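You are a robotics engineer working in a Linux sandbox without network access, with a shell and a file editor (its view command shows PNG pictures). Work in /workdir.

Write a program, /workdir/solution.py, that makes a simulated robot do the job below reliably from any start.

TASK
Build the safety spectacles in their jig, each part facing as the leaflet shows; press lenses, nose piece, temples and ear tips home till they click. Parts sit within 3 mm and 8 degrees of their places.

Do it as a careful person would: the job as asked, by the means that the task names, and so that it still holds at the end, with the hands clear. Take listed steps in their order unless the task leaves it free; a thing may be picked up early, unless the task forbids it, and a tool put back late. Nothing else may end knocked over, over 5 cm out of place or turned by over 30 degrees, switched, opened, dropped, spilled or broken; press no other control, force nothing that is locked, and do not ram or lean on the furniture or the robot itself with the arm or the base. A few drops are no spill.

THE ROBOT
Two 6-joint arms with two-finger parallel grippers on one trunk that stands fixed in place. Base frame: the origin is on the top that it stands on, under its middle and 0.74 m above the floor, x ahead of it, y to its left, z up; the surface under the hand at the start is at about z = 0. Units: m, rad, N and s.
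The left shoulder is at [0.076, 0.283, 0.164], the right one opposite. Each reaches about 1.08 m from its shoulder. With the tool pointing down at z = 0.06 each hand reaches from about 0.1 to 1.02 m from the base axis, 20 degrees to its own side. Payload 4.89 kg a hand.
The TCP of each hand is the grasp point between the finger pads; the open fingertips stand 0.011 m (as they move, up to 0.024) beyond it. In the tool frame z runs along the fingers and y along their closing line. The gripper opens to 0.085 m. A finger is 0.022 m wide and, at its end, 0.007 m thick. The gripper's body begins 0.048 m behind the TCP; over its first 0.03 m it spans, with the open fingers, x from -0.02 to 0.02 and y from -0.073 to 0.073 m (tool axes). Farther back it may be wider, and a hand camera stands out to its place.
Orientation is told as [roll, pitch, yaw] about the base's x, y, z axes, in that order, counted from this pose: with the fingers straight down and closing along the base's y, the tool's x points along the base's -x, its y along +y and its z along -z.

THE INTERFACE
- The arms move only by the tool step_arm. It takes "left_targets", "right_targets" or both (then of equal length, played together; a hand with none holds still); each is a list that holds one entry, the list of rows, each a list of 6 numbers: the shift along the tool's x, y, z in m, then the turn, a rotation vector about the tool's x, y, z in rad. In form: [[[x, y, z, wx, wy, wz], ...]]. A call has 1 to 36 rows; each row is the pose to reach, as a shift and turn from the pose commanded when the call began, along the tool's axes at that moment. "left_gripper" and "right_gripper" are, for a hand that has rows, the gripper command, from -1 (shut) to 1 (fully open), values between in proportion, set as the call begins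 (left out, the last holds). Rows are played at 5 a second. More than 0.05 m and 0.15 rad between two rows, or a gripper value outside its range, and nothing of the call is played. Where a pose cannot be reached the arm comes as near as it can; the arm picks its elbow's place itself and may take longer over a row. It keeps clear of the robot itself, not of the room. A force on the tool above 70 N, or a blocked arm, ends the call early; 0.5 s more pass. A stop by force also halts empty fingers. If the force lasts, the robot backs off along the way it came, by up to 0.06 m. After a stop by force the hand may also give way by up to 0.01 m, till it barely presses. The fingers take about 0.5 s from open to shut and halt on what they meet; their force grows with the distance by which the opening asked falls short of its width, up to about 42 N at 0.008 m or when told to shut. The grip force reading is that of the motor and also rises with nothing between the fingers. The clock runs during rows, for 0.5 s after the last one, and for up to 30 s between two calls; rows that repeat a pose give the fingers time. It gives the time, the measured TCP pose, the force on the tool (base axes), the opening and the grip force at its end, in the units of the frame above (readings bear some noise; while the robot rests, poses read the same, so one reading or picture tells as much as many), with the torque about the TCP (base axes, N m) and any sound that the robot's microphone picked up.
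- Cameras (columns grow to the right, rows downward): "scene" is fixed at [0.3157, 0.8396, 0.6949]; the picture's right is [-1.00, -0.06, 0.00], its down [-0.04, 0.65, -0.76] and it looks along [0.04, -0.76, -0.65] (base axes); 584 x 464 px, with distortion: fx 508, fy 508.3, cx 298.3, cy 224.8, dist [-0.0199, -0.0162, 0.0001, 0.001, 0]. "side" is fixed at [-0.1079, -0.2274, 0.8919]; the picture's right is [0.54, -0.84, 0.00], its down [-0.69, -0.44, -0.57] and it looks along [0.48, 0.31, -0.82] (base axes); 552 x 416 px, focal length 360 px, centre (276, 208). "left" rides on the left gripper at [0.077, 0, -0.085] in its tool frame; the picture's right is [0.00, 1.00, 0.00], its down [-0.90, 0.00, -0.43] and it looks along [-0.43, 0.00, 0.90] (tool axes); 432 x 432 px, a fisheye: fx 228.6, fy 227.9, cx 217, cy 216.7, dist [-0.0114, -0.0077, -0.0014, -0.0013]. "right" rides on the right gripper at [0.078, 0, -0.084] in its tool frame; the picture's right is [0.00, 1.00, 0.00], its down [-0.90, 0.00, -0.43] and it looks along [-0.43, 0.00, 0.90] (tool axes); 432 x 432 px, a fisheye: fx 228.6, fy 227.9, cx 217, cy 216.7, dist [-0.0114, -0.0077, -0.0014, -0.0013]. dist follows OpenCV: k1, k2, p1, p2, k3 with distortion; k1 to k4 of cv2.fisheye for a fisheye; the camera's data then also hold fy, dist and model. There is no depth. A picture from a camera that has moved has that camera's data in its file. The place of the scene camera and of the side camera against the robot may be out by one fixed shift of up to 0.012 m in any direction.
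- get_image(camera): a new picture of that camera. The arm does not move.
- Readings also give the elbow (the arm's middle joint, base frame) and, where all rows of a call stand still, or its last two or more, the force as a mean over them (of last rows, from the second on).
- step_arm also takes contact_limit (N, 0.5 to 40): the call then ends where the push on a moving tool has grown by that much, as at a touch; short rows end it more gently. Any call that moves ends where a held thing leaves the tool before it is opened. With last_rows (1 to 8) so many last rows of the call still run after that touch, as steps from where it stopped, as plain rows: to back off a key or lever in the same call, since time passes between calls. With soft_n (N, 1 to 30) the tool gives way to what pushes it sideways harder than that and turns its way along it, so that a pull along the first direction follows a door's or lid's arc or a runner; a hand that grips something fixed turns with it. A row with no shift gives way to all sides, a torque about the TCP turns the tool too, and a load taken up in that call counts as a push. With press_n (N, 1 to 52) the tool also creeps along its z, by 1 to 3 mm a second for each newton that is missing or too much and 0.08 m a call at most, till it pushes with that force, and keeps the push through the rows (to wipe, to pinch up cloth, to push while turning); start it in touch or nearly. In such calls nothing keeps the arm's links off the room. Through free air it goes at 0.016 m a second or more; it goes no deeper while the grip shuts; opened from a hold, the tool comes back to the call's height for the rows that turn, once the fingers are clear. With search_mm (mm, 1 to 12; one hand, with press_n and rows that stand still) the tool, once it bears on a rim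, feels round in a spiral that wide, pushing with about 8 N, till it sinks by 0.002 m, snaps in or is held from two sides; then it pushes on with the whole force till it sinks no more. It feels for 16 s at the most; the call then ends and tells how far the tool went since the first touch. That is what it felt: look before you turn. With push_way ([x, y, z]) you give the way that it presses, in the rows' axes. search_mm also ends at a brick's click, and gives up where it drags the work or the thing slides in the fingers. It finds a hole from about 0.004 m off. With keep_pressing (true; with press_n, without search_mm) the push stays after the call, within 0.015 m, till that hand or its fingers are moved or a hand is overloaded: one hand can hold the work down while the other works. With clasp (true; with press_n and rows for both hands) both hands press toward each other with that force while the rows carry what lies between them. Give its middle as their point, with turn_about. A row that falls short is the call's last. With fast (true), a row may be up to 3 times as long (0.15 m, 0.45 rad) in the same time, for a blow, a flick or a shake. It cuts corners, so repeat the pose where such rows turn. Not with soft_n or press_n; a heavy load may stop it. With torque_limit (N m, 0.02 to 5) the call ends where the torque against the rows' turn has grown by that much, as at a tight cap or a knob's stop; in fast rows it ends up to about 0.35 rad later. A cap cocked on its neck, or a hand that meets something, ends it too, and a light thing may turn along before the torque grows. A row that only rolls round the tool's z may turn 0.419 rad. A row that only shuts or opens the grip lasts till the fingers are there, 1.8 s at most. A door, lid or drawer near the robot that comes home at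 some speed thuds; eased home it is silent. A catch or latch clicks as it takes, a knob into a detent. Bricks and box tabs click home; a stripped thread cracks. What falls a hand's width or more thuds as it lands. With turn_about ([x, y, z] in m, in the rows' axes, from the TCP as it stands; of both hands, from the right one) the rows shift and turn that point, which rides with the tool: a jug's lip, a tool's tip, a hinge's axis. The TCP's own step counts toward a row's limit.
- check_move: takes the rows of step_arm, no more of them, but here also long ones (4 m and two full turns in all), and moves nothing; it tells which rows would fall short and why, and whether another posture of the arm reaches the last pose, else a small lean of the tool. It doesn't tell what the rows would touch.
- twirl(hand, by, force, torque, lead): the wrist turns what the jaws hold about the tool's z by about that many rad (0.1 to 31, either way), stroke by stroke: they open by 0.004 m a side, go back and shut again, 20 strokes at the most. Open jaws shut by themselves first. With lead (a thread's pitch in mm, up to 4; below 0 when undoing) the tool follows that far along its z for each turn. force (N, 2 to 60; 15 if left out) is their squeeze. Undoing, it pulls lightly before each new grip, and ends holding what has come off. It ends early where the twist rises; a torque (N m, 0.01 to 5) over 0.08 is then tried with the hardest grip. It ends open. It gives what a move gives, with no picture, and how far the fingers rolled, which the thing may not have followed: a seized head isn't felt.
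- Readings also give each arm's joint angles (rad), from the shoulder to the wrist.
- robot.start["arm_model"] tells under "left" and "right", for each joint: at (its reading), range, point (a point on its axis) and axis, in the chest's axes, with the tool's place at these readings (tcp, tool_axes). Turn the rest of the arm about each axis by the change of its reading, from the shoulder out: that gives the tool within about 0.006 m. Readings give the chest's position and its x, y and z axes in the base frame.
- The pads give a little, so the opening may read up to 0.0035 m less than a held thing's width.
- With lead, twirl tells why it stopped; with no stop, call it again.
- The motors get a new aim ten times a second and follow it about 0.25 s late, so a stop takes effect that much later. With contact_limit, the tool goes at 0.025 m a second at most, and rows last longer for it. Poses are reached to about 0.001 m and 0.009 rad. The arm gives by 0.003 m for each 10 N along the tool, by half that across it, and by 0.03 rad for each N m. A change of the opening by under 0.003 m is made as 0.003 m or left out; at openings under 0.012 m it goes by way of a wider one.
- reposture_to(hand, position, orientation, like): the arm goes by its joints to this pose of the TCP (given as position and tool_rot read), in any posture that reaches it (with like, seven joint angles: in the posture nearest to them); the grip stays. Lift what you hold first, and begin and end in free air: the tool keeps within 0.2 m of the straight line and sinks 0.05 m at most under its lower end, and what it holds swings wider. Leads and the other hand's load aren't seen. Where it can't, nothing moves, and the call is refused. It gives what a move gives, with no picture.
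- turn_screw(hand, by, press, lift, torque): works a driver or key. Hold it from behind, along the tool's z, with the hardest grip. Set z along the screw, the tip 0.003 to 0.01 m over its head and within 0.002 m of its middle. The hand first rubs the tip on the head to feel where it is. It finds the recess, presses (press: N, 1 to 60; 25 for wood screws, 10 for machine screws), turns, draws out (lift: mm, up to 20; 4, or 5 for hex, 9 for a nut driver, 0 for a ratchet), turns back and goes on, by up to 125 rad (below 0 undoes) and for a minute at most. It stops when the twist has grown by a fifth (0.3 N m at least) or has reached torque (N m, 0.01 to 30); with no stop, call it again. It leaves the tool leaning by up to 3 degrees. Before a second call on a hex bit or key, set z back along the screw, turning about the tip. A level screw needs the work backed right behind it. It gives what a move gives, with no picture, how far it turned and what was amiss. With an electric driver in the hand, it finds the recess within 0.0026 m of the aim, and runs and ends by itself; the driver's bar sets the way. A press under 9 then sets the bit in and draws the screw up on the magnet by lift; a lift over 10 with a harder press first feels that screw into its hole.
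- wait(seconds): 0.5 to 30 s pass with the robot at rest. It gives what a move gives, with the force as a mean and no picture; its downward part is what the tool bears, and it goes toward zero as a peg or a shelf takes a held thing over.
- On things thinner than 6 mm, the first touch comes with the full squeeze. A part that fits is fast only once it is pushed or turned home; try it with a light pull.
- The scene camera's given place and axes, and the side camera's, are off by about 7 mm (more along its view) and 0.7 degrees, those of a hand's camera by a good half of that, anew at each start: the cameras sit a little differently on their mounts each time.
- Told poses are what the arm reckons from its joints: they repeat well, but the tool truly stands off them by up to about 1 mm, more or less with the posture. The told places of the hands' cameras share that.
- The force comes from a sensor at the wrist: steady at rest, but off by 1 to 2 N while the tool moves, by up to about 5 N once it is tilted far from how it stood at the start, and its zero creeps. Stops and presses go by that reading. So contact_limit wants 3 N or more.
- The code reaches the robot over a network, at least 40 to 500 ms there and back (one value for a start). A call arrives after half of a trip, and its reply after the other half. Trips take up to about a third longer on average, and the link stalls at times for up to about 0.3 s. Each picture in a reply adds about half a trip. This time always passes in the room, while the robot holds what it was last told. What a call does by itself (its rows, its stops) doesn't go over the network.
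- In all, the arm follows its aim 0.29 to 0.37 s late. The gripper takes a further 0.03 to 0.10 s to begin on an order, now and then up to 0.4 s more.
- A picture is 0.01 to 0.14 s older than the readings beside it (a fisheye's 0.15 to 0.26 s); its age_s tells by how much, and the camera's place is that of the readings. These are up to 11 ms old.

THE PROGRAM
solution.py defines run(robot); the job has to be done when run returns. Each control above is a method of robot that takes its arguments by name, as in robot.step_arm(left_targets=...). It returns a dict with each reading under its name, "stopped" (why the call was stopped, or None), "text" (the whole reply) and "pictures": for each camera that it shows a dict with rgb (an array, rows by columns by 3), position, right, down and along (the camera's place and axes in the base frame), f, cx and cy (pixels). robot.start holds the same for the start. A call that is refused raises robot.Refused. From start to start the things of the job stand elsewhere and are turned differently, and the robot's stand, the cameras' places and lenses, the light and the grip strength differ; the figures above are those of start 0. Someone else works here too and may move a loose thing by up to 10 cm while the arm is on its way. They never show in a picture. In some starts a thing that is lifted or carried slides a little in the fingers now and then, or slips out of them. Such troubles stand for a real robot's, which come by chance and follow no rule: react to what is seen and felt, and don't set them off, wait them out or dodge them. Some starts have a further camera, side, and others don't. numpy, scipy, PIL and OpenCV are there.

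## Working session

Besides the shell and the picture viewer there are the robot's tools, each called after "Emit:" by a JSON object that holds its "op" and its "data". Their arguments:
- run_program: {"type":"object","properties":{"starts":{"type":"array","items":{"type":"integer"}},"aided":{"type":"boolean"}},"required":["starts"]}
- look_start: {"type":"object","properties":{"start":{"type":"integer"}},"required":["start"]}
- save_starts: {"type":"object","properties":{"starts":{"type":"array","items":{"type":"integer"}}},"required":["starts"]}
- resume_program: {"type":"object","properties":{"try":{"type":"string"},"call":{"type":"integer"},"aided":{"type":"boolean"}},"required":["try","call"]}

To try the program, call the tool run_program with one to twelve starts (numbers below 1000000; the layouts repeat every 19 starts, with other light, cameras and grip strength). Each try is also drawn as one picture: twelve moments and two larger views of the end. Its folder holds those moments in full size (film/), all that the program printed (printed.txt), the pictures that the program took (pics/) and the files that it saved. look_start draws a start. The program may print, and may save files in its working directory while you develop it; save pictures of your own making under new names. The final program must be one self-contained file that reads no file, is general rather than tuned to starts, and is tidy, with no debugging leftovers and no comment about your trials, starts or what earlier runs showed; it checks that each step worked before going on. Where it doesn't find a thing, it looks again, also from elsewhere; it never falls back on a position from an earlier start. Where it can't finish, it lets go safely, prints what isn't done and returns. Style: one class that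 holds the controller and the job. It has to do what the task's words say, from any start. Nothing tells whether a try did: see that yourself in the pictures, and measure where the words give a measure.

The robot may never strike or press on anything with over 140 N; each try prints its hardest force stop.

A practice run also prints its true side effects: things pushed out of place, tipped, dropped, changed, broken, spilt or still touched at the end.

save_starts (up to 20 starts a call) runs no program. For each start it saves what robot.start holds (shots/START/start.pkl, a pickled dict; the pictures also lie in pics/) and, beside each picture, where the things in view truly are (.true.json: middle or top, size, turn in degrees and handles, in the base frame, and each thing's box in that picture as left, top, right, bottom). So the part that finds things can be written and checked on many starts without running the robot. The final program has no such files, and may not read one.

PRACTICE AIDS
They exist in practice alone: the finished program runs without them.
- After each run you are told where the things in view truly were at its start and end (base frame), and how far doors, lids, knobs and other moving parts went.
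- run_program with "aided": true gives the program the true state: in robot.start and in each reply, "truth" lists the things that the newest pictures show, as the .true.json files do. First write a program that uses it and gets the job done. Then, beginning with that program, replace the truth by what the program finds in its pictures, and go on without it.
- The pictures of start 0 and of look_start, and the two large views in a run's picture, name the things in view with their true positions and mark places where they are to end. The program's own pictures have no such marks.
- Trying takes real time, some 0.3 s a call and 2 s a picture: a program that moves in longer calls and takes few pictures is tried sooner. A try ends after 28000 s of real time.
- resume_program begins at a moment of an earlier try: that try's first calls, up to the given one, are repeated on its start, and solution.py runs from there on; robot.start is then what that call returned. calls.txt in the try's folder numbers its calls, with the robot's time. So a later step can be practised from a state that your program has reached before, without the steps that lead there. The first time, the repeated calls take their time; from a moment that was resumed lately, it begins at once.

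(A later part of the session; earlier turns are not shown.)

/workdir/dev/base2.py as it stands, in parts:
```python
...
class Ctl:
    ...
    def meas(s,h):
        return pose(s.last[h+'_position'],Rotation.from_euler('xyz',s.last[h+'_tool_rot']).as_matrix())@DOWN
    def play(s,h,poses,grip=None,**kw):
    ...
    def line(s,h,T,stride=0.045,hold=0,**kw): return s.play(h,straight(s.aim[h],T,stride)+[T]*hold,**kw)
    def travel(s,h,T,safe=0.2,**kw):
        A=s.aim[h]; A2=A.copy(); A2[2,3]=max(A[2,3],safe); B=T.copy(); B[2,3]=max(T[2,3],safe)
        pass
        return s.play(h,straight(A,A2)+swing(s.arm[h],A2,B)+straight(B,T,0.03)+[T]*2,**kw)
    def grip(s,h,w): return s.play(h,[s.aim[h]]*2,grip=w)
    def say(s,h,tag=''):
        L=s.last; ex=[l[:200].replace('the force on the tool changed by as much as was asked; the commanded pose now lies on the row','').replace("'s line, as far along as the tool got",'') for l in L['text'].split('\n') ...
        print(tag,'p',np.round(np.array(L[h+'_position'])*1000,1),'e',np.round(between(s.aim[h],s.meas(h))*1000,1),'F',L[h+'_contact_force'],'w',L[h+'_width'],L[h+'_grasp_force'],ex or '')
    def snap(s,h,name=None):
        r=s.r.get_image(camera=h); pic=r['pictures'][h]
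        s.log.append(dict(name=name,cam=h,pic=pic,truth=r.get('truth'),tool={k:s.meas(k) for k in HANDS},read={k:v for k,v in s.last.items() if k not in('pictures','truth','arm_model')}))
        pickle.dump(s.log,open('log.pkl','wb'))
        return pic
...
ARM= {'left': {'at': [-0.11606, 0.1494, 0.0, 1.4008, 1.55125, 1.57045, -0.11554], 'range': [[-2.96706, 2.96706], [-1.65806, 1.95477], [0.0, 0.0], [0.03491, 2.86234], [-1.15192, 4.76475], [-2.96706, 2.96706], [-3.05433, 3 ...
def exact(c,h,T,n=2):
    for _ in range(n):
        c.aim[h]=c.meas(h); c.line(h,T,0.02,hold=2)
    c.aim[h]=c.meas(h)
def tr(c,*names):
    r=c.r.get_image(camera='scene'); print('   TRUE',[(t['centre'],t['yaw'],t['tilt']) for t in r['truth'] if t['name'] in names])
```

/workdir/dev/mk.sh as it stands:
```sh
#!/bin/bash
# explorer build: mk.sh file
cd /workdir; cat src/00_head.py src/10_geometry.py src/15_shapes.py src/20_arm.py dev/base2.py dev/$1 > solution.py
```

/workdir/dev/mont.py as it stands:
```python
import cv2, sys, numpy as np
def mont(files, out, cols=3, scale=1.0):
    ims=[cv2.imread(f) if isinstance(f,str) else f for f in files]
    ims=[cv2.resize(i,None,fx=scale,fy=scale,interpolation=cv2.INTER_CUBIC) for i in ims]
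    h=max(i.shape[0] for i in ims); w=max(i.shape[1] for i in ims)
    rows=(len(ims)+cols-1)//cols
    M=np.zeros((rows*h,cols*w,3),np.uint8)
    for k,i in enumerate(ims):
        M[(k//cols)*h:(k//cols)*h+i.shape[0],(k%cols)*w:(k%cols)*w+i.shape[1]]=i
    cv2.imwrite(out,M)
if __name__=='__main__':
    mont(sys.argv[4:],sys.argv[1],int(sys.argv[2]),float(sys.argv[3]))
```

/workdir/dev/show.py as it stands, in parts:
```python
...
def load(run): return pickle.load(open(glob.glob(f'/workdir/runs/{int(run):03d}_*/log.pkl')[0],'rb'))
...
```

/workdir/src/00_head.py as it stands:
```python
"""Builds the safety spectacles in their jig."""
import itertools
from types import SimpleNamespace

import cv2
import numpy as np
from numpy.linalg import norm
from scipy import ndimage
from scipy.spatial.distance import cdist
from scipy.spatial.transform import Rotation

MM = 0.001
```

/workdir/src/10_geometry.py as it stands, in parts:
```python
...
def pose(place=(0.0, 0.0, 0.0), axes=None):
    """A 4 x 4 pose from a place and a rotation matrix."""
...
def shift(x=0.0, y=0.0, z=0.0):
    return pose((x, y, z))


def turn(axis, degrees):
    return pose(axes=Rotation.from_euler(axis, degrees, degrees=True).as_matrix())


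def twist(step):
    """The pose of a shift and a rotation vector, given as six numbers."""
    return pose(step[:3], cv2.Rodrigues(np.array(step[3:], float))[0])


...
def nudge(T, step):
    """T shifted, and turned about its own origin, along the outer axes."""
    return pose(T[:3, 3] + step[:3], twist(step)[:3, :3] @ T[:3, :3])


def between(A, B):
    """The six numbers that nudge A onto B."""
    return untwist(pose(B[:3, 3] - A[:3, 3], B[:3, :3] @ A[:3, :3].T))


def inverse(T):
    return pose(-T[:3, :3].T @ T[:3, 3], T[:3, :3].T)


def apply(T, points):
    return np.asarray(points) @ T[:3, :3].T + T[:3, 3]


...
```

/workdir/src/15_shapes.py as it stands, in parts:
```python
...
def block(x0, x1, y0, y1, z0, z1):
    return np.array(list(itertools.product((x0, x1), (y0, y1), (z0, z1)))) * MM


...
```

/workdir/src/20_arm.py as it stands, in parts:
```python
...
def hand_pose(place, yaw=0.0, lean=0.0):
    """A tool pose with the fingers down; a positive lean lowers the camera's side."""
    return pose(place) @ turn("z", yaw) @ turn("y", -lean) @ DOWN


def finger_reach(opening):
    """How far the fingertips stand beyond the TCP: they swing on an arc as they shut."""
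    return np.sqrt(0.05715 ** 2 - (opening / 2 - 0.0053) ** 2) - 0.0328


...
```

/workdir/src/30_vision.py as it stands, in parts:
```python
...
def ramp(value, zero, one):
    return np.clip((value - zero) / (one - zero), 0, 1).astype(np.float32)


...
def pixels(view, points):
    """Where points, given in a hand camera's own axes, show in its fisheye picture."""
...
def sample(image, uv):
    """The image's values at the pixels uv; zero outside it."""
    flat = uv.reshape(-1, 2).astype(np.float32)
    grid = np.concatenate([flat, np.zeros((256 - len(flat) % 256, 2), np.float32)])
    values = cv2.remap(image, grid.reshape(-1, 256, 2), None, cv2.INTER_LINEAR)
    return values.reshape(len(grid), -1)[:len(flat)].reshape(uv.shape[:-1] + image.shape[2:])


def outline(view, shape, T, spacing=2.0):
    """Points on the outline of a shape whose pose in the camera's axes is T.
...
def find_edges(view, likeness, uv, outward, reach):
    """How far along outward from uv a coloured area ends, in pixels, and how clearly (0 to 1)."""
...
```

View /workdir/runs/013_start0/film.png

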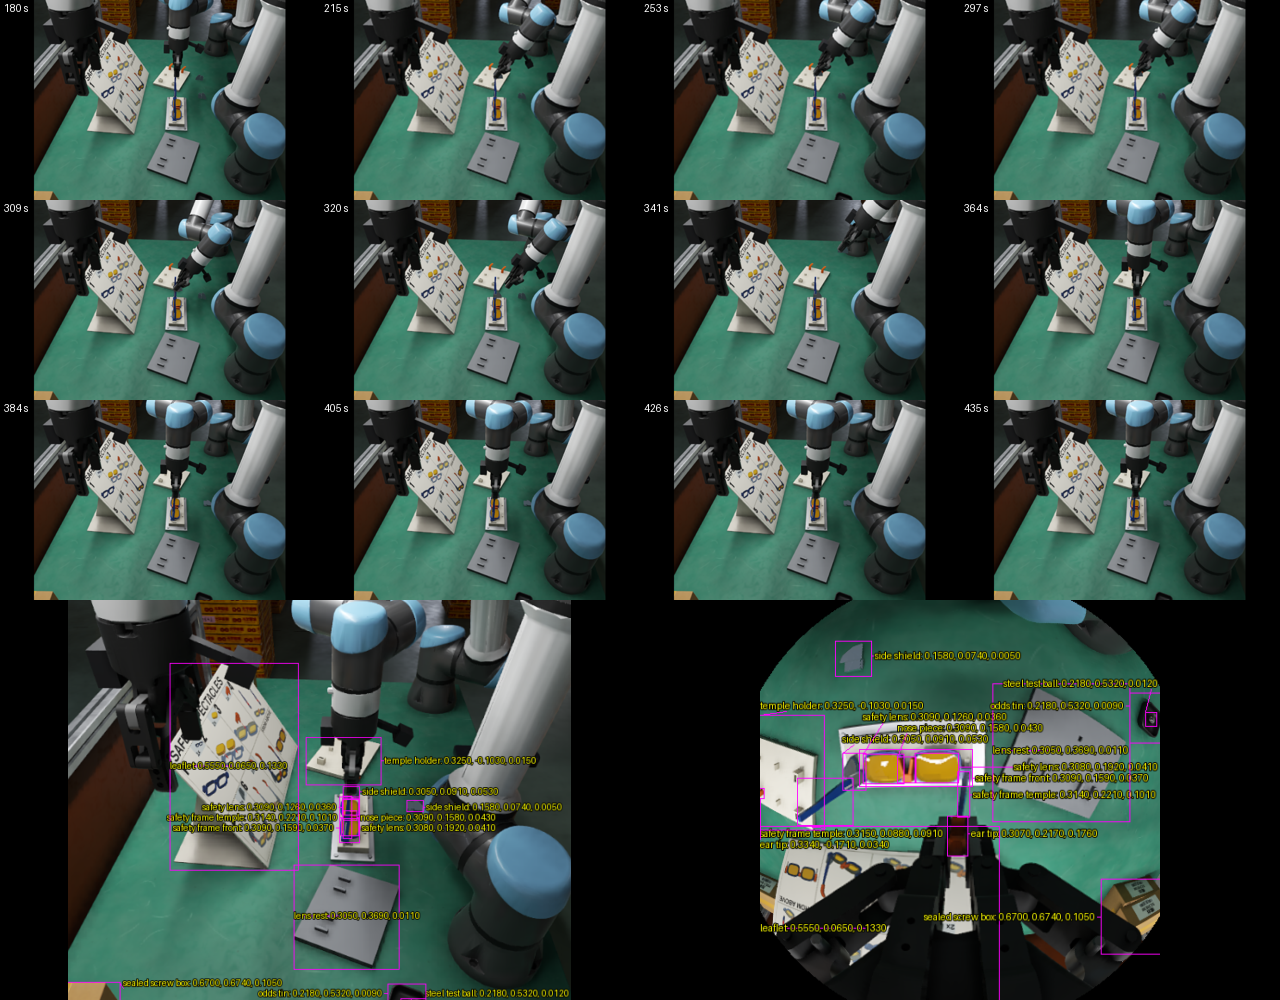

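```bash
cd /workdir; cat > dev/e12.py <<'E'
def run(robot):
    c=Ctl(robot); h='right'
    F=shift(.3,.1503,.026)@turn('z',-90)
    def fetch(P,g,opening,up=0.04):
        G=P@g
        c.travel(h,shift(z=up)@G,0.27,grip=opening); exact(c,h,G); c.grip(h,0); c.say(h,'gripped'); c.line(h,shift(z=up)@G,0.01)
    def dz(G): return np.round(between(G,c.meas(h))*1000,1)
    S=F@shift(.0665,.009,.0075)
    c.line(h,shift(-0.03,0,.08)@c.aim[h])
    H=shift(.325,-.103,.012)@turn('z',-111)
    g=hand_pose([0,0.0,0.008+finger_reach(.009)],90)
    fetch(H@shift(.06,-.034,0),g,0.03)
    G=S@shift(0,.0026,.115)@g
    c.travel(h,shift(z=.01)@G,0.3); c.snap(h,'tip_above'); tr(c,'ear tip')
    # how well do small corrections converge?
    for k in range(6):
        c.aim[h]=c.meas(h); c.line(h,shift(z=.004)@G,hold=2); print('corr',dz(shift(z=.004)@G))
    for k in range(6):
        c.line(h,shift(z=.004)@G,hold=2); print('same',dz(shift(z=.004)@G))
    for k in range(3):
        c.last=c.r.wait(seconds=1); print('wait',dz(shift(z=.004)@G))
    exact(c,h,shift(z=0.004)@G)
    c.line(h,shift(z=-0.02)@G,0.001,contact_limit=3); c.say(h,'touch'); print(dz(G)); tr(c,'ear tip','safety frame front')
    for f in (3,5,8,12,16,20,25,30,35,40):
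        c.play(h,[c.aim[h]]*3,press_n=f); c.say(h,f'press{f}'); print(dz(G))
    c.play(h,[c.aim[h]]*8,press_n=1); c.say(h,'relax'); print(dz(G))
    tr(c,'ear tip','safety frame front')
    c.grip(h,0.02); c.line(h,shift(z=0.05)@G,0.01); c.say(h,'up'); tr(c,'ear tip','safety frame front','safety frame temple'); c.snap(h,'tip_done')
E
dev/mk.sh e12.py
```

```text
(no output)
```

Emit:
{"op": "resume_program", "data": {"try": "013_start0", "call": 232, "aided": true}}

```text
start 0: the program ran to its end; ended at 455 s after 45 calls; force stops 0; side effects: wj front was pushed out of place; picture: runs/014_start0/film.png
truly, at the start (base frame, m): side shield middle [0.184, -0.105, 0.017], turned 89.0 degrees; side shield middle [0.18, 0.041, 0.017], turned -112.0 degrees; nose piece middle [0.222, 0.096, 0.006], turned 90.0 degrees; safety lens middle [0.348, 0.402, 0.025], turned -109.0 degrees; safety frame temple middle [0.315, -0.035, 0.066], turned -111.0 degrees; ear tip middle [0.267, -0.145, 0.034], turned -111.0 degrees; safety lens middle [0.319, 0.317, 0.025], turned -109.0 degrees; safety frame temple middle [0.383, -0.061, 0.066], turned -111.0 degrees; ear tip middle [0.335, -0.171, 0.034], turned -111.0 degrees; leaflet middle [0.555, 0.065, 0.133], turned -92.0 degrees; sealed screw box middle [0.67, 0.674, 0.105], turned -86.0 degrees; temple holder middle [0.325, -0.103, 0.015], turned -111.0 degrees; sealed poly bag box middle [0.68, -0.37, 0.035], turned -93.0 degrees
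truly, at the end (base frame, m): side shield middle [0.313, 0.14, 0.054], turned -69.0 degrees; side shield middle [0.158, 0.074, 0.005], turned 4.0 degrees; nose piece middle [0.288, 0.201, 0.038], turned -67.0 degrees; safety lens middle [0.3, 0.171, 0.034], turned -68.0 degrees; safety frame temple middle [0.277, 0.269, 0.089], turned -68.0 degrees; ear tip middle [0.282, 0.271, 0.165], turned -68.0 degrees; safety lens middle [0.274, 0.232, 0.034], turned -67.0 degrees; safety frame temple middle [0.327, 0.146, 0.089], turned -68.0 degrees; ear tip middle [0.334, -0.171, 0.034], turned -111.0 degrees; safety frame front middle [0.287, 0.201, 0.032], turned -68.0 degrees; leaflet middle [0.555, 0.065, 0.133], turned -92.0 degrees; temple holder middle [0.325, -0.104, 0.015], turned -111.0 degrees; lens rest middle [0.305, 0.369, 0.011], turned -109.0 degrees; sealed screw box middle [0.67, 0.674, 0.105], turned -86.0 degrees
truly, parts that move: safety frame bench lamp switch turns from 0 (shut) to 20 (open) degrees: 20 at the start, 20 to 20 on the way, 20 at the end
 -0.3 -4.   0.  -5. ]
corr [-0.3 -0.3  0.5  5.   0.   4. ]
corr [-0.2 -0.2  0.5 -3.  -0.   3. ]
corr [-0.1  0.1 -0.7 -3.   0.  -5. ]
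same [-0.1  0.1 -0.6 -3.   0.  -5. ]
same [-0.1  0.1 -0.6 -3.   0.  -5. ]
same [-0.1  0.1 -0.6 -3.   0.  -5. ]
same [-0.1  0.1 -0.6 -3.   0.  -5. ]
same [-0.1  0.1 -0.6 -3.   0.  -5. ]
same [-0.1  0.1 -0.6 -3.   0.  -5. ]
wait [-0.1  0.1 -0.6 -3.   0.  -5. ]
wait [-0.1  0.1 -0.6 -3.   0.  -5. ]
wait [-0.1  0.1 -0.6 -3.   0.  -5. ]
touch p [311.8  83.9 161.2] e [ 0.2  0.1  0.4  2.   2.  -0. ] F [0.1, 0.4, 0.1] w 0.0 33.3 
[  0.2   0.1 -19.6   2.    2.   -0. ]
   TRUE [([0.3, 0.265, 0.166], -81.0, 8), ([0.334, -0.171, 0.034], -111.0, 0), ([0.285, 0.195, 0.033], -81.0, 9)]
press3 p [311.7  83.9 157.9] e [0. 0. 0. 0. 0. 0.] F [-0.6, 0.5, -0.6] w 0.0 33.2 
[  0.1   0.1 -22.9   2.    0.    0. ]
press5 p [311.9  83.9 151.4] e [0. 0. 0. 0. 0. 0.] F [-1.2, 0.6, -0.6] w 0.0 32.5 
[  0.3   0.1 -29.4   2.    0.    0. ]
press8 p [311.4  84.  141.5] e [0. 0. 0. 0. 0. 0.] F [-0.2, -0.4, 0.0] w 0.0 33.3 
[ -0.2   0.2 -39.3   2.    0.    0. ]
press12 p [311.3  84.1 127.9] e [0. 0. 0. 0. 0. 0.] F [-0.8, 0.4, -0.3] w 0.0 33.2 
[ -0.3   0.3 -52.9   2.    0.    0. ]
press16 p [311.3  83.8 109.5] e [0. 0. 0. 0. 0. 0.] F [-0.4, 0.5, -0.1] w 0.0 33.5 
[ -0.3   0.  -71.3   2.    2.   -0. ]
press20 p [311.3  84.1  91.7] e [0. 0. 0. 0. 0. 0.] F [-0.7, 0.1, -0.9] w 0.0 33.5 
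[ -0.3   0.3 -89.1   4.    0.    0. ]
press25 p [311.2  84.   73.9] e [0. 0. 0. 0. 0. 0.] F [-0.8, 0.8, -0.6] w 0.0 32.7 
[  -0.4    0.2 -106.9    2.     2.    -0. ]
press30 p [311.   83.9  55.3] e [0. 0. 0. 0. 0. 0.] F [-0.4, 0.4, -1.0] w 0.0 32.9 
[-6.000e-01  1.000e-01 -1.255e+02  2.000e+00  0.000e+00  0.000e+00]
press35 p [310.8  83.8  49.8] e [0. 0. 0. 0. 0. 0.] F [-6.1, -6.4, 29.6] w 0.0 33.6 
[  -0.8    0.  -131.     2.     0.     0. ]
press40 p [310.8  83.8  49.8] e [0. 0. 0. 0. 0. 0.] F [-7.7, -8.5, 39.8] w 0.0 33.3 
[  -0.8    0.  -131.     2.     0.     0. ]
relax p [310.8  83.8  49.9] e [0. 0. 0. 0. 0. 0.] F [-0.7, 0.7, -0.3] w 0.0 33.0 
[  -0.8    0.  -130.9    2.     0.     2. ]
   TRUE [([0.309, 0.274, 0.164], -79.0, 14), ([0.334, -0.171, 0.034], -111.0, 0), ([0.284, 0.201, 0.035], -78.0, 15)]
up p [312.   84.1 230.4] e [ 0.4  0.3 -0.4 -3.   0.   0. ] F [-0.5, 0.4, -0.8] w 0.0195 0.1 
   TRUE [([0.277, 0.269, 0.089], -68.0, 7), ([0.282, 0.271, 0.165], -68.0, 6), ([0.327, 0.146, 0.089], -68.0, 7), ([0.334, -0.171, 0.034], -111.0, 0), ([0.287, 0.201, 0.032], -68.0, 7)]
```

```bash
cd /workdir; sed -n 176,200p runs/013_start0/calls.txt | tr '\n' ';'; head -8 runs/014_start0/printed.txt
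```

```text
176 299.1 s step_arm;177 300.6 s step_arm;178 302.9 s step_arm;179 305.2 s step_arm;180 305.4 s get_image;181 308.5 s step_arm;182 308.7 s get_image;183 311.3 s step_arm;184 311.5 s get_image;185 314.4 s step_arm;186 314.6 s get_image;187 316.2 s step_arm;188 317.4 s step_arm;189 319.7 s step_arm;190 319.9 s get_image;191 320.2 s get_image;192 324.6 s step_arm;193 326.5 s step_arm;194 328.0 s step_arm;195 329.4 s step_arm;196 331.4 s step_arm;197 333.8 s step_arm;198 334.9 s step_arm;199 336.0 s step_arm;200 337.3 s step_arm;gripped p [ 272.2 -147.2   45.6] e [ 0.4 -0.1  1.1  0.   0.   0. ] F [-0.9, 0.2, 2.9] w 0.0 33.8 
   TRUE [([0.3, 0.265, 0.166], -81.0, 8), ([0.334, -0.171, 0.034], -111.0, 0)]
corr [-0.3  0.2 -0.1 -3.  -0.   3. ]
corr [-0.3  0.  -0.1  5.   0.   3. ]
corr [ 1.   0.1 -0.3 -4.   0.  -5. ]
corr [-0.3 -0.3  0.5  5.   0.   4. ]
corr [-0.2 -0.2  0.5 -3.  -0.   3. ]
corr [-0.1  0.1 -0.7 -3.   0.  -5. ]
```

Emit:
{"op": "resume_program", "data": {"try": "013_start0", "call": 191, "aided": true}}

```text
start 0: the program ran to its end; ended at 389 s after 44 calls; force stops 0; side effects: none; picture: runs/015_start0/film.png
truly, at the start (base frame, m): side shield middle [0.184, -0.105, 0.017], turned 89.0 degrees; side shield middle [0.18, 0.041, 0.017], turned -112.0 degrees; nose piece middle [0.222, 0.096, 0.006], turned 90.0 degrees; safety lens middle [0.348, 0.402, 0.025], turned -109.0 degrees; safety frame temple middle [0.315, -0.035, 0.066], turned -111.0 degrees; ear tip middle [0.267, -0.145, 0.034], turned -111.0 degrees; safety lens middle [0.319, 0.317, 0.025], turned -109.0 degrees; safety frame temple middle [0.383, -0.061, 0.066], turned -111.0 degrees; ear tip middle [0.335, -0.171, 0.034], turned -111.0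 degrees; leaflet middle [0.555, 0.065, 0.133], turned -92.0 degrees; sealed screw box middle [0.67, 0.674, 0.105], turned -86.0 degrees; temple holder middle [0.325, -0.103, 0.015], turned -111.0 degrees; sealed poly bag box middle [0.68, -0.37, 0.035], turned -93.0 degrees
truly, at the end (base frame, m): side shield middle [0.298, 0.084, 0.051], turned -90.0 degrees; side shield middle [0.18, 0.041, 0.017], turned -112.0 degrees; nose piece middle [0.301, 0.15, 0.035], turned -89.0 degrees; safety lens middle [0.3, 0.117, 0.031], turned -90.0 degrees; safety frame temple middle [0.309, 0.217, 0.088], turned -90.0 degrees; ear tip middle [0.306, 0.084, 0.157], turned -90.0 degrees; safety lens middle [0.3, 0.183, 0.031], turned -90.0 degrees; safety frame temple middle [0.31, 0.084, 0.088], turned -90.0 degrees; ear tip middle [0.334, -0.171, 0.034], turned -111.0 degrees; safety frame front middle [0.3, 0.15, 0.03], turned -90.0 degrees; leaflet middle [0.555, 0.065, 0.133], turned -92.0 degrees; temple holder middle [0.325, -0.103, 0.015], turned -111.0 degrees; lens rest middle [0.305, 0.369, 0.011], turned -109.0 degrees; sealed screw box middle [0.67, 0.674, 0.105], turned -86.0 degrees
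truly, parts that move: safety frame bench lamp switch turns from 0 (shut) to 20 (open) degrees: 20 at the start, 20 to 20 on the way, 20 at the end
.   2. ]
corr [-0.9  0.  -0.4  3.   0.   2. ]
corr [ 0.2  0.1 -0.3  4.  -0.  -7. ]
corr [ 0.4  0.2  0.4 -5.  -0.   2. ]
corr [ 0.4  0.1  0.4 -5.  -0.   2. ]
same [ 0.4  0.2  0.4 -5.  -0.   2. ]
same [ 0.4  0.2  0.4 -5.  -0.   2. ]
same [ 0.4  0.2  0.4 -5.  -0.   2. ]
same [ 0.4  0.1  0.4 -5.  -0.   2. ]
same [ 0.4  0.1  0.4 -5.  -0.   2. ]
same [ 0.4  0.1  0.4 -5.  -0.   2. ]
wait [ 0.4  0.1  0.4 -5.  -0.   2. ]
wait [ 0.4  0.2  0.4 -5.  -0.   2. ]
wait [ 0.4  0.1  0.4 -5.  -0.   2. ]
touch p [311.8  83.9 177.2] e [0. 0. 0. 0. 0. 0.] F [-0.1, 0.8, -0.3] w 0.0091 41.5 ['stopped in row 11 (right hand): ']
[ 0.2  0.1 -3.6  4.   0.   2. ]
   TRUE [([0.306, 0.084, 0.167], -89.0, 0), ([0.334, -0.171, 0.034], -111.0, 0), ([0.3, 0.15, 0.03], -90.0, 0)]
press3 p [312.2  83.6 176.2] e [0. 0. 0. 0. 0. 0.] F [0.1, 0.7, 4.0] w 0.0091 41.8 
[ 0.6 -0.2 -4.6  5.   0.   2. ]
press5 p [311.1  83.5 174.7] e [0. 0. 0. 0. 0. 0.] F [0.3, 0.6, 2.7] w 0.0091 41.3 
[-0.5 -0.3 -6.1  4.   0.   2. ]
press8 p [311.4  83.8 172.3] e [0. 0. 0. 0. 0. 0.] F [-0.1, 0.4, 5.6] w 0.0091 41.5 
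[-0.2  0.  -8.5  5.  -1.   2. ]
press12 p [312.   83.5 170.5] e [0. 0. 0. 0. 0. 0.] F [-0.4, 0.8, 9.6] w 0.0091 42.2 
[  0.4  -0.3 -10.3   7.   -2.    2. ]
press16 p [312.   83.9 167.1] e [0. 0. 0. 0. 0. 0.] F [-0.7, 0.1, 12.0] w 0.0091 41.7 ['heard: snap']
[  0.4   0.1 -13.7   7.   -2.    2. ]
press20 p [312.  84. 167.] e [0. 0. 0. 0. 0. 0.] F [-0.3, -1.0, 20.8] w 0.0091 41.8 
[  0.4   0.2 -13.8   9.   -5.    2. ]
press25 p [312.3  84.2 167. ] e [0. 0. 0. 0. 0. 0.] F [-1.2, -1.4, 25.5] w 0.0091 41.9 
[  0.7   0.4 -13.8   5.   -2.   -7. ]
press30 p [312.7  84.2 166.9] e [0. 0. 0. 0. 0. 0.] F [-1.4, -2.4, 29.8] w 0.0091 41.8 
[  1.1   0.4 -13.9   5.   -2.   -7. ]
press35 p [313.2  84.4 166.8] e [0. 0. 0. 0. 0. 0.] F [-1.9, -2.8, 34.6] w 0.0091 42.0 
[  1.6   0.6 -14.    5.   -3.   -7. ]
press40 p [313.   84.7 166.8] e [0. 0. 0. 0. 0. 0.] F [-1.0, -4.2, 40.7] w 0.0091 41.8 
[  1.4   0.9 -14.    7.   -5.   -7. ]
relax p [311.7  83.9 167.1] e [0. 0. 0. 0. 0. 0.] F [0.0, 1.0, 2.4] w 0.0091 41.7 
[  0.1   0.1 -13.7   0.    3.   -7. ]
   TRUE [([0.306, 0.084, 0.157], -90.0, 1), ([0.334, -0.171, 0.034], -111.0, 0), ([0.3, 0.15, 0.03], -90.0, 0)]
up p [311.3  82.9 230.5] e [-0.3 -0.9 -0.3 -0.   2.   2. ] F [-0.3, 0.4, -1.4] w 0.02 0.1 
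   TRUE [([0.309, 0.217, 0.088], -90.0, 0), ([0.306, 0.084, 0.157], -90.0, 1), ([0.31, 0.084, 0.088], -90.0, 0), ([0.334, -0.171, 0.034], -111.0, 0), ([0.3, 0.15, 0.03], -90.0, 0)]
```

```bash
cd /workdir
python - <<'E'
s=open('/workdir/src/30_vision.py').read()
s+='''

def hidden(eye, points, boxes):
    """Which of the points have one of the boxes between them and the eye."""
    if not boxes:
        return np.zeros(len(points), bool)
    poses, half = (np.array(column) for column in zip(*boxes))
    start = np.einsum("bi,bij->bj", eye - poses[:, :3, 3], poses[:, :3, :3])[:, None]
    way = (points - eye) @ poses[:, :3, :3] + 1e-12
    sides = (-half[:, None] - start) / way, (half[:, None] - start) / way
    enter, leave = np.minimum(*sides).max(2), np.maximum(*sides).min(2)
    return ((enter < leave) & (leave > 0) & (enter < 1 - 0.002 / norm(points - eye, axis=1))).any(0)


def freedom(T, spread, about=None):
    """The ways in which the pose T may be off, a column each.

    The spread is three mm and three degrees, along and round the axes of the pose about.
    """
    about = pose(T[:3, 3]) if about is None else about
    axes = about[:3, :3]
    ways = np.block([[axes, np.cross(axes.T, T[:3, 3] - about[:3, 3]).T], [np.zeros((3, 3)), axes]])
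    return ways * np.concatenate([np.array(spread[:3]) * MM, np.radians(spread[3:])])


def edge_terms(view, camera, shape, colour, T, boxes, reach):
    """For each visible point of an outline: how it moves with the thing and with the camera,
    how far off the edge in the picture is, and how clear that edge is."""
    local, corners = inverse(camera) @ T, np.concatenate(shape)
    first, second, share, outward = outline(view, shape, local)
    points = apply(local, corners[first] + share * (corners[second] - corners[first]))
    uv, placed = pixels(view, points), apply(camera, points)
    offset, weight, seen = find_edges(view, view.maps[colour], uv, outward, reach)
    seen &= ~hidden(camera[:3, 3], placed, boxes)
    slope = np.column_stack([((pixels(view, points + step) - uv) * outward).sum(1) / 1e-5
                             for step in 1e-5 * np.eye(3)])
    outer = slope @ camera[:3, :3].T
    return np.column_stack([outer, np.cross(placed - T[:3, 3], outer), -slope, -np.cross(points, slope),
                            offset, weight])[seen]


def fit(shape, colour, T, views, ways, boxes=(), reaches=(6, 4, 2, 2), mount_spread=0.0):
    """Moves a shape in the given ways till its outline lies on the colour's edges in all views.

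    With mount_spread, the camera's seat on the hand is found as well. The support is the share of
    the visible outline that has an edge under it, and count the number of its points.
    """
    start, moved = T, np.zeros(12)
    ways = np.block([[ways, np.zeros((6, 6))], [np.zeros((6, 6)), np.eye(6) * mount_spread]])
    for reach in reaches:
        mount = twist((ways @ moved)[6:])
        terms = np.concatenate([edge_terms(view, view.camera @ mount, shape, colour, T, boxes, reach)
                                for view in views])
        slopes, offset, clear = terms[:, :12] @ ways, terms[:, 12], terms[:, 13]
        step = np.zeros(12)
        for scale in (0.6, 0.4, 0.25, 0.25, 0.25):
            weight = clear / (1 + ((slopes @ step - offset) / (scale * reach)) ** 2)
            normal = slopes.T @ (slopes * weight[:, None]) + np.eye(12)
            step = np.linalg.solve(normal, slopes.T @ (weight * offset) - moved)
        moved = moved + step
        T = nudge(start, (ways @ moved)[:6])
    support = (np.minimum(2 * clear, 1) * ramp(np.abs(slopes @ step - offset), 1.5, 0.5)).sum()
    return SimpleNamespace(pose=T, mount=twist((ways @ moved)[6:]), count=len(terms),
                           support=support / max(len(terms), 12))


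def project(view, points):
    return pixels(view, apply(inverse(view.camera), points))


def sight_lines(view, uv):
    """The directions, in the camera's own axes, in which the pixels uv look."""
    flat = (uv - view.centre) / view.focal
    bent = norm(flat, axis=-1, keepdims=True) + 1e-12
    angle, k = bent, view.dist
    for _ in range(3):
        angle = bent / (1 + sum(k[n] * angle ** (2 * n + 2) for n in range(4)))
    return np.concatenate([flat / bent * np.sin(angle), np.cos(angle)], axis=-1)


def silhouette(view, shape, T):
    """The pixels that a shape covers."""
    image = np.zeros(view.open.shape, np.uint8)
    local = inverse(view.camera) @ T
    for piece in shape:
        points = apply(local, piece)
        if np.ptp(piece, axis=0).max() > 0.08:
            points = np.linspace(points[:, None], points[None], 9).reshape(-1, 3)
            points = points[points[:, 2] > 0.3 * norm(points, axis=1)]
            if len(points) < 3:
                continue
        cv2.fillConvexPoly(image, cv2.convexHull(np.rint(pixels(view, points) * 16).astype(np.int32)), 1, shift=4)
    return image


def lattice(low, high, step):
    return np.stack(np.meshgrid(*(np.arange(a, b + 1e-9, step) for a, b in zip(low, high)), indexing="ij"), -1)


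def votes(views, images, masks, points):
    """The mean of images at points in space, over the views whose masks show them, and their number."""
    total = 0
    for view, image, mask in zip(views, images, masks):
        total = total + sample(np.dstack([image * mask, mask]).astype(np.float32),
                               project(view, points).astype(np.float32))
    return total[..., 0] / (total[..., 1] + 1e-6), total[..., 1]


def match_flat(views, colour, height, patches, yaws, taken=()):
    """The best place on the table for a pattern of (x0, x1, y0, y1 in mm, weight) patches."""
    step = 0.003
    points = lattice((*TABLE[0], height), (*TABLE[1], height), step)[:, :, 0]
    share, count = votes(views, [view.maps[colour] for view in views], [view.open for view in views], points)
    field = ((2 * share - 1) * np.minimum(count, 1)).astype(np.float32)
    for T, half in taken:
        field[(np.abs(apply(inverse(T), points))[..., :2] < half[:2] + 0.004).all(-1)] = -0.3
    size = np.ceil(max(np.hypot(*np.abs(patch[:4]).reshape(2, 2).max(1)) for patch in patches) * MM / step) * step
    around = lattice((-size, -size, 0), (size, size, 0), step)[:, :, 0]
    best = (-np.inf, None)
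    for yaw in yaws:
        x, y = np.moveaxis(apply(turn("z", -yaw), around)[..., :2] / MM, -1, 0)
        pattern = np.zeros(x.shape, np.float32)
        for x0, x1, y0, y1, weight in patches:
            pattern[(x0 <= x) & (x <= x1) & (y0 <= y) & (y <= y1)] = weight
        score = cv2.filter2D(field, -1, pattern / np.abs(pattern).sum(), borderType=cv2.BORDER_CONSTANT)
        if score.max() > best[0]:
            best = score.max(), pose(points.reshape(-1, 3)[score.argmax()] * [1, 1, 0]) @ turn("z", yaw)
    return best
'''
open('/workdir/src/30_vision.py','w').write(s)
E
cat > dev/t1.py <<'E'
from lib import *
import pickle,time,sys
from base2 import ARM
E
python - <<'E'
import pickle,sys
sys.path.insert(0,'/workdir/dev')
from mont import mont
L=pickle.load(open('/workdir/runs/005_start4/log.pkl','rb'))
print([(i,l['name'],l['cam']) for i,l in enumerate(L)]); print({k:v for k,v in L[0]['pic'].items() if k!='rgb'})
mont([l['pic']['rgb'][:,:,::-1] for l in L if l['name']=='survey'],'/workdir/v/a.png',3)
E
```

```text
[(0, 'survey', 'left'), (1, 'survey', 'left'), (2, 'survey', 'left'), (3, 'calib', 'left'), (4, 'calib', 'left'), (5, 'calib', 'left'), (6, 'calib', 'left'), (7, 'side shield', 'left'), (8, 'side shield', 'left'), (9, 'side shield', 'left'), (10, 'nose piece', 'left'), (11, 'nose piece', 'left'), (12, 'nose piece', 'left'), (13, 'lens rest', 'left'), (14, 'lens rest', 'left'), (15, 'lens rest', 'left'), (16, 'survey', 'right'), (17, 'survey', 'right'), (18, 'survey', 'right'), (19, 'calib', 'right'), (20, 'calib', 'right'), (21, 'calib', 'right'), (22, 'calib', 'right'), (23, 'side shield', 'right'), (24, 'side shield', 'right'), (25, 'side shield', 'right'), (26, 'temple holder', 'right'), (27, 'temple holder', 'right'), (28, 'temple holder', 'right')]
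{'position': array([0.3168, 0.3802, 0.351 ]), 'right': array([ 0.    ,  1.    , -0.0024]), 'down': array([9.826e-01, 4.000e-04, 1.852e-01]), 'along': array([ 0.1852, -0.0023, -0.9826]), 'f': 228.6, 'cx': 217.0, 'cy': 216.7, 'fy': 227.9, 'dist': array([-0.0114, -0.0077, -0.0014, -0.0013]), 'model': 'fisheye', 'age_s': 0.218}
```

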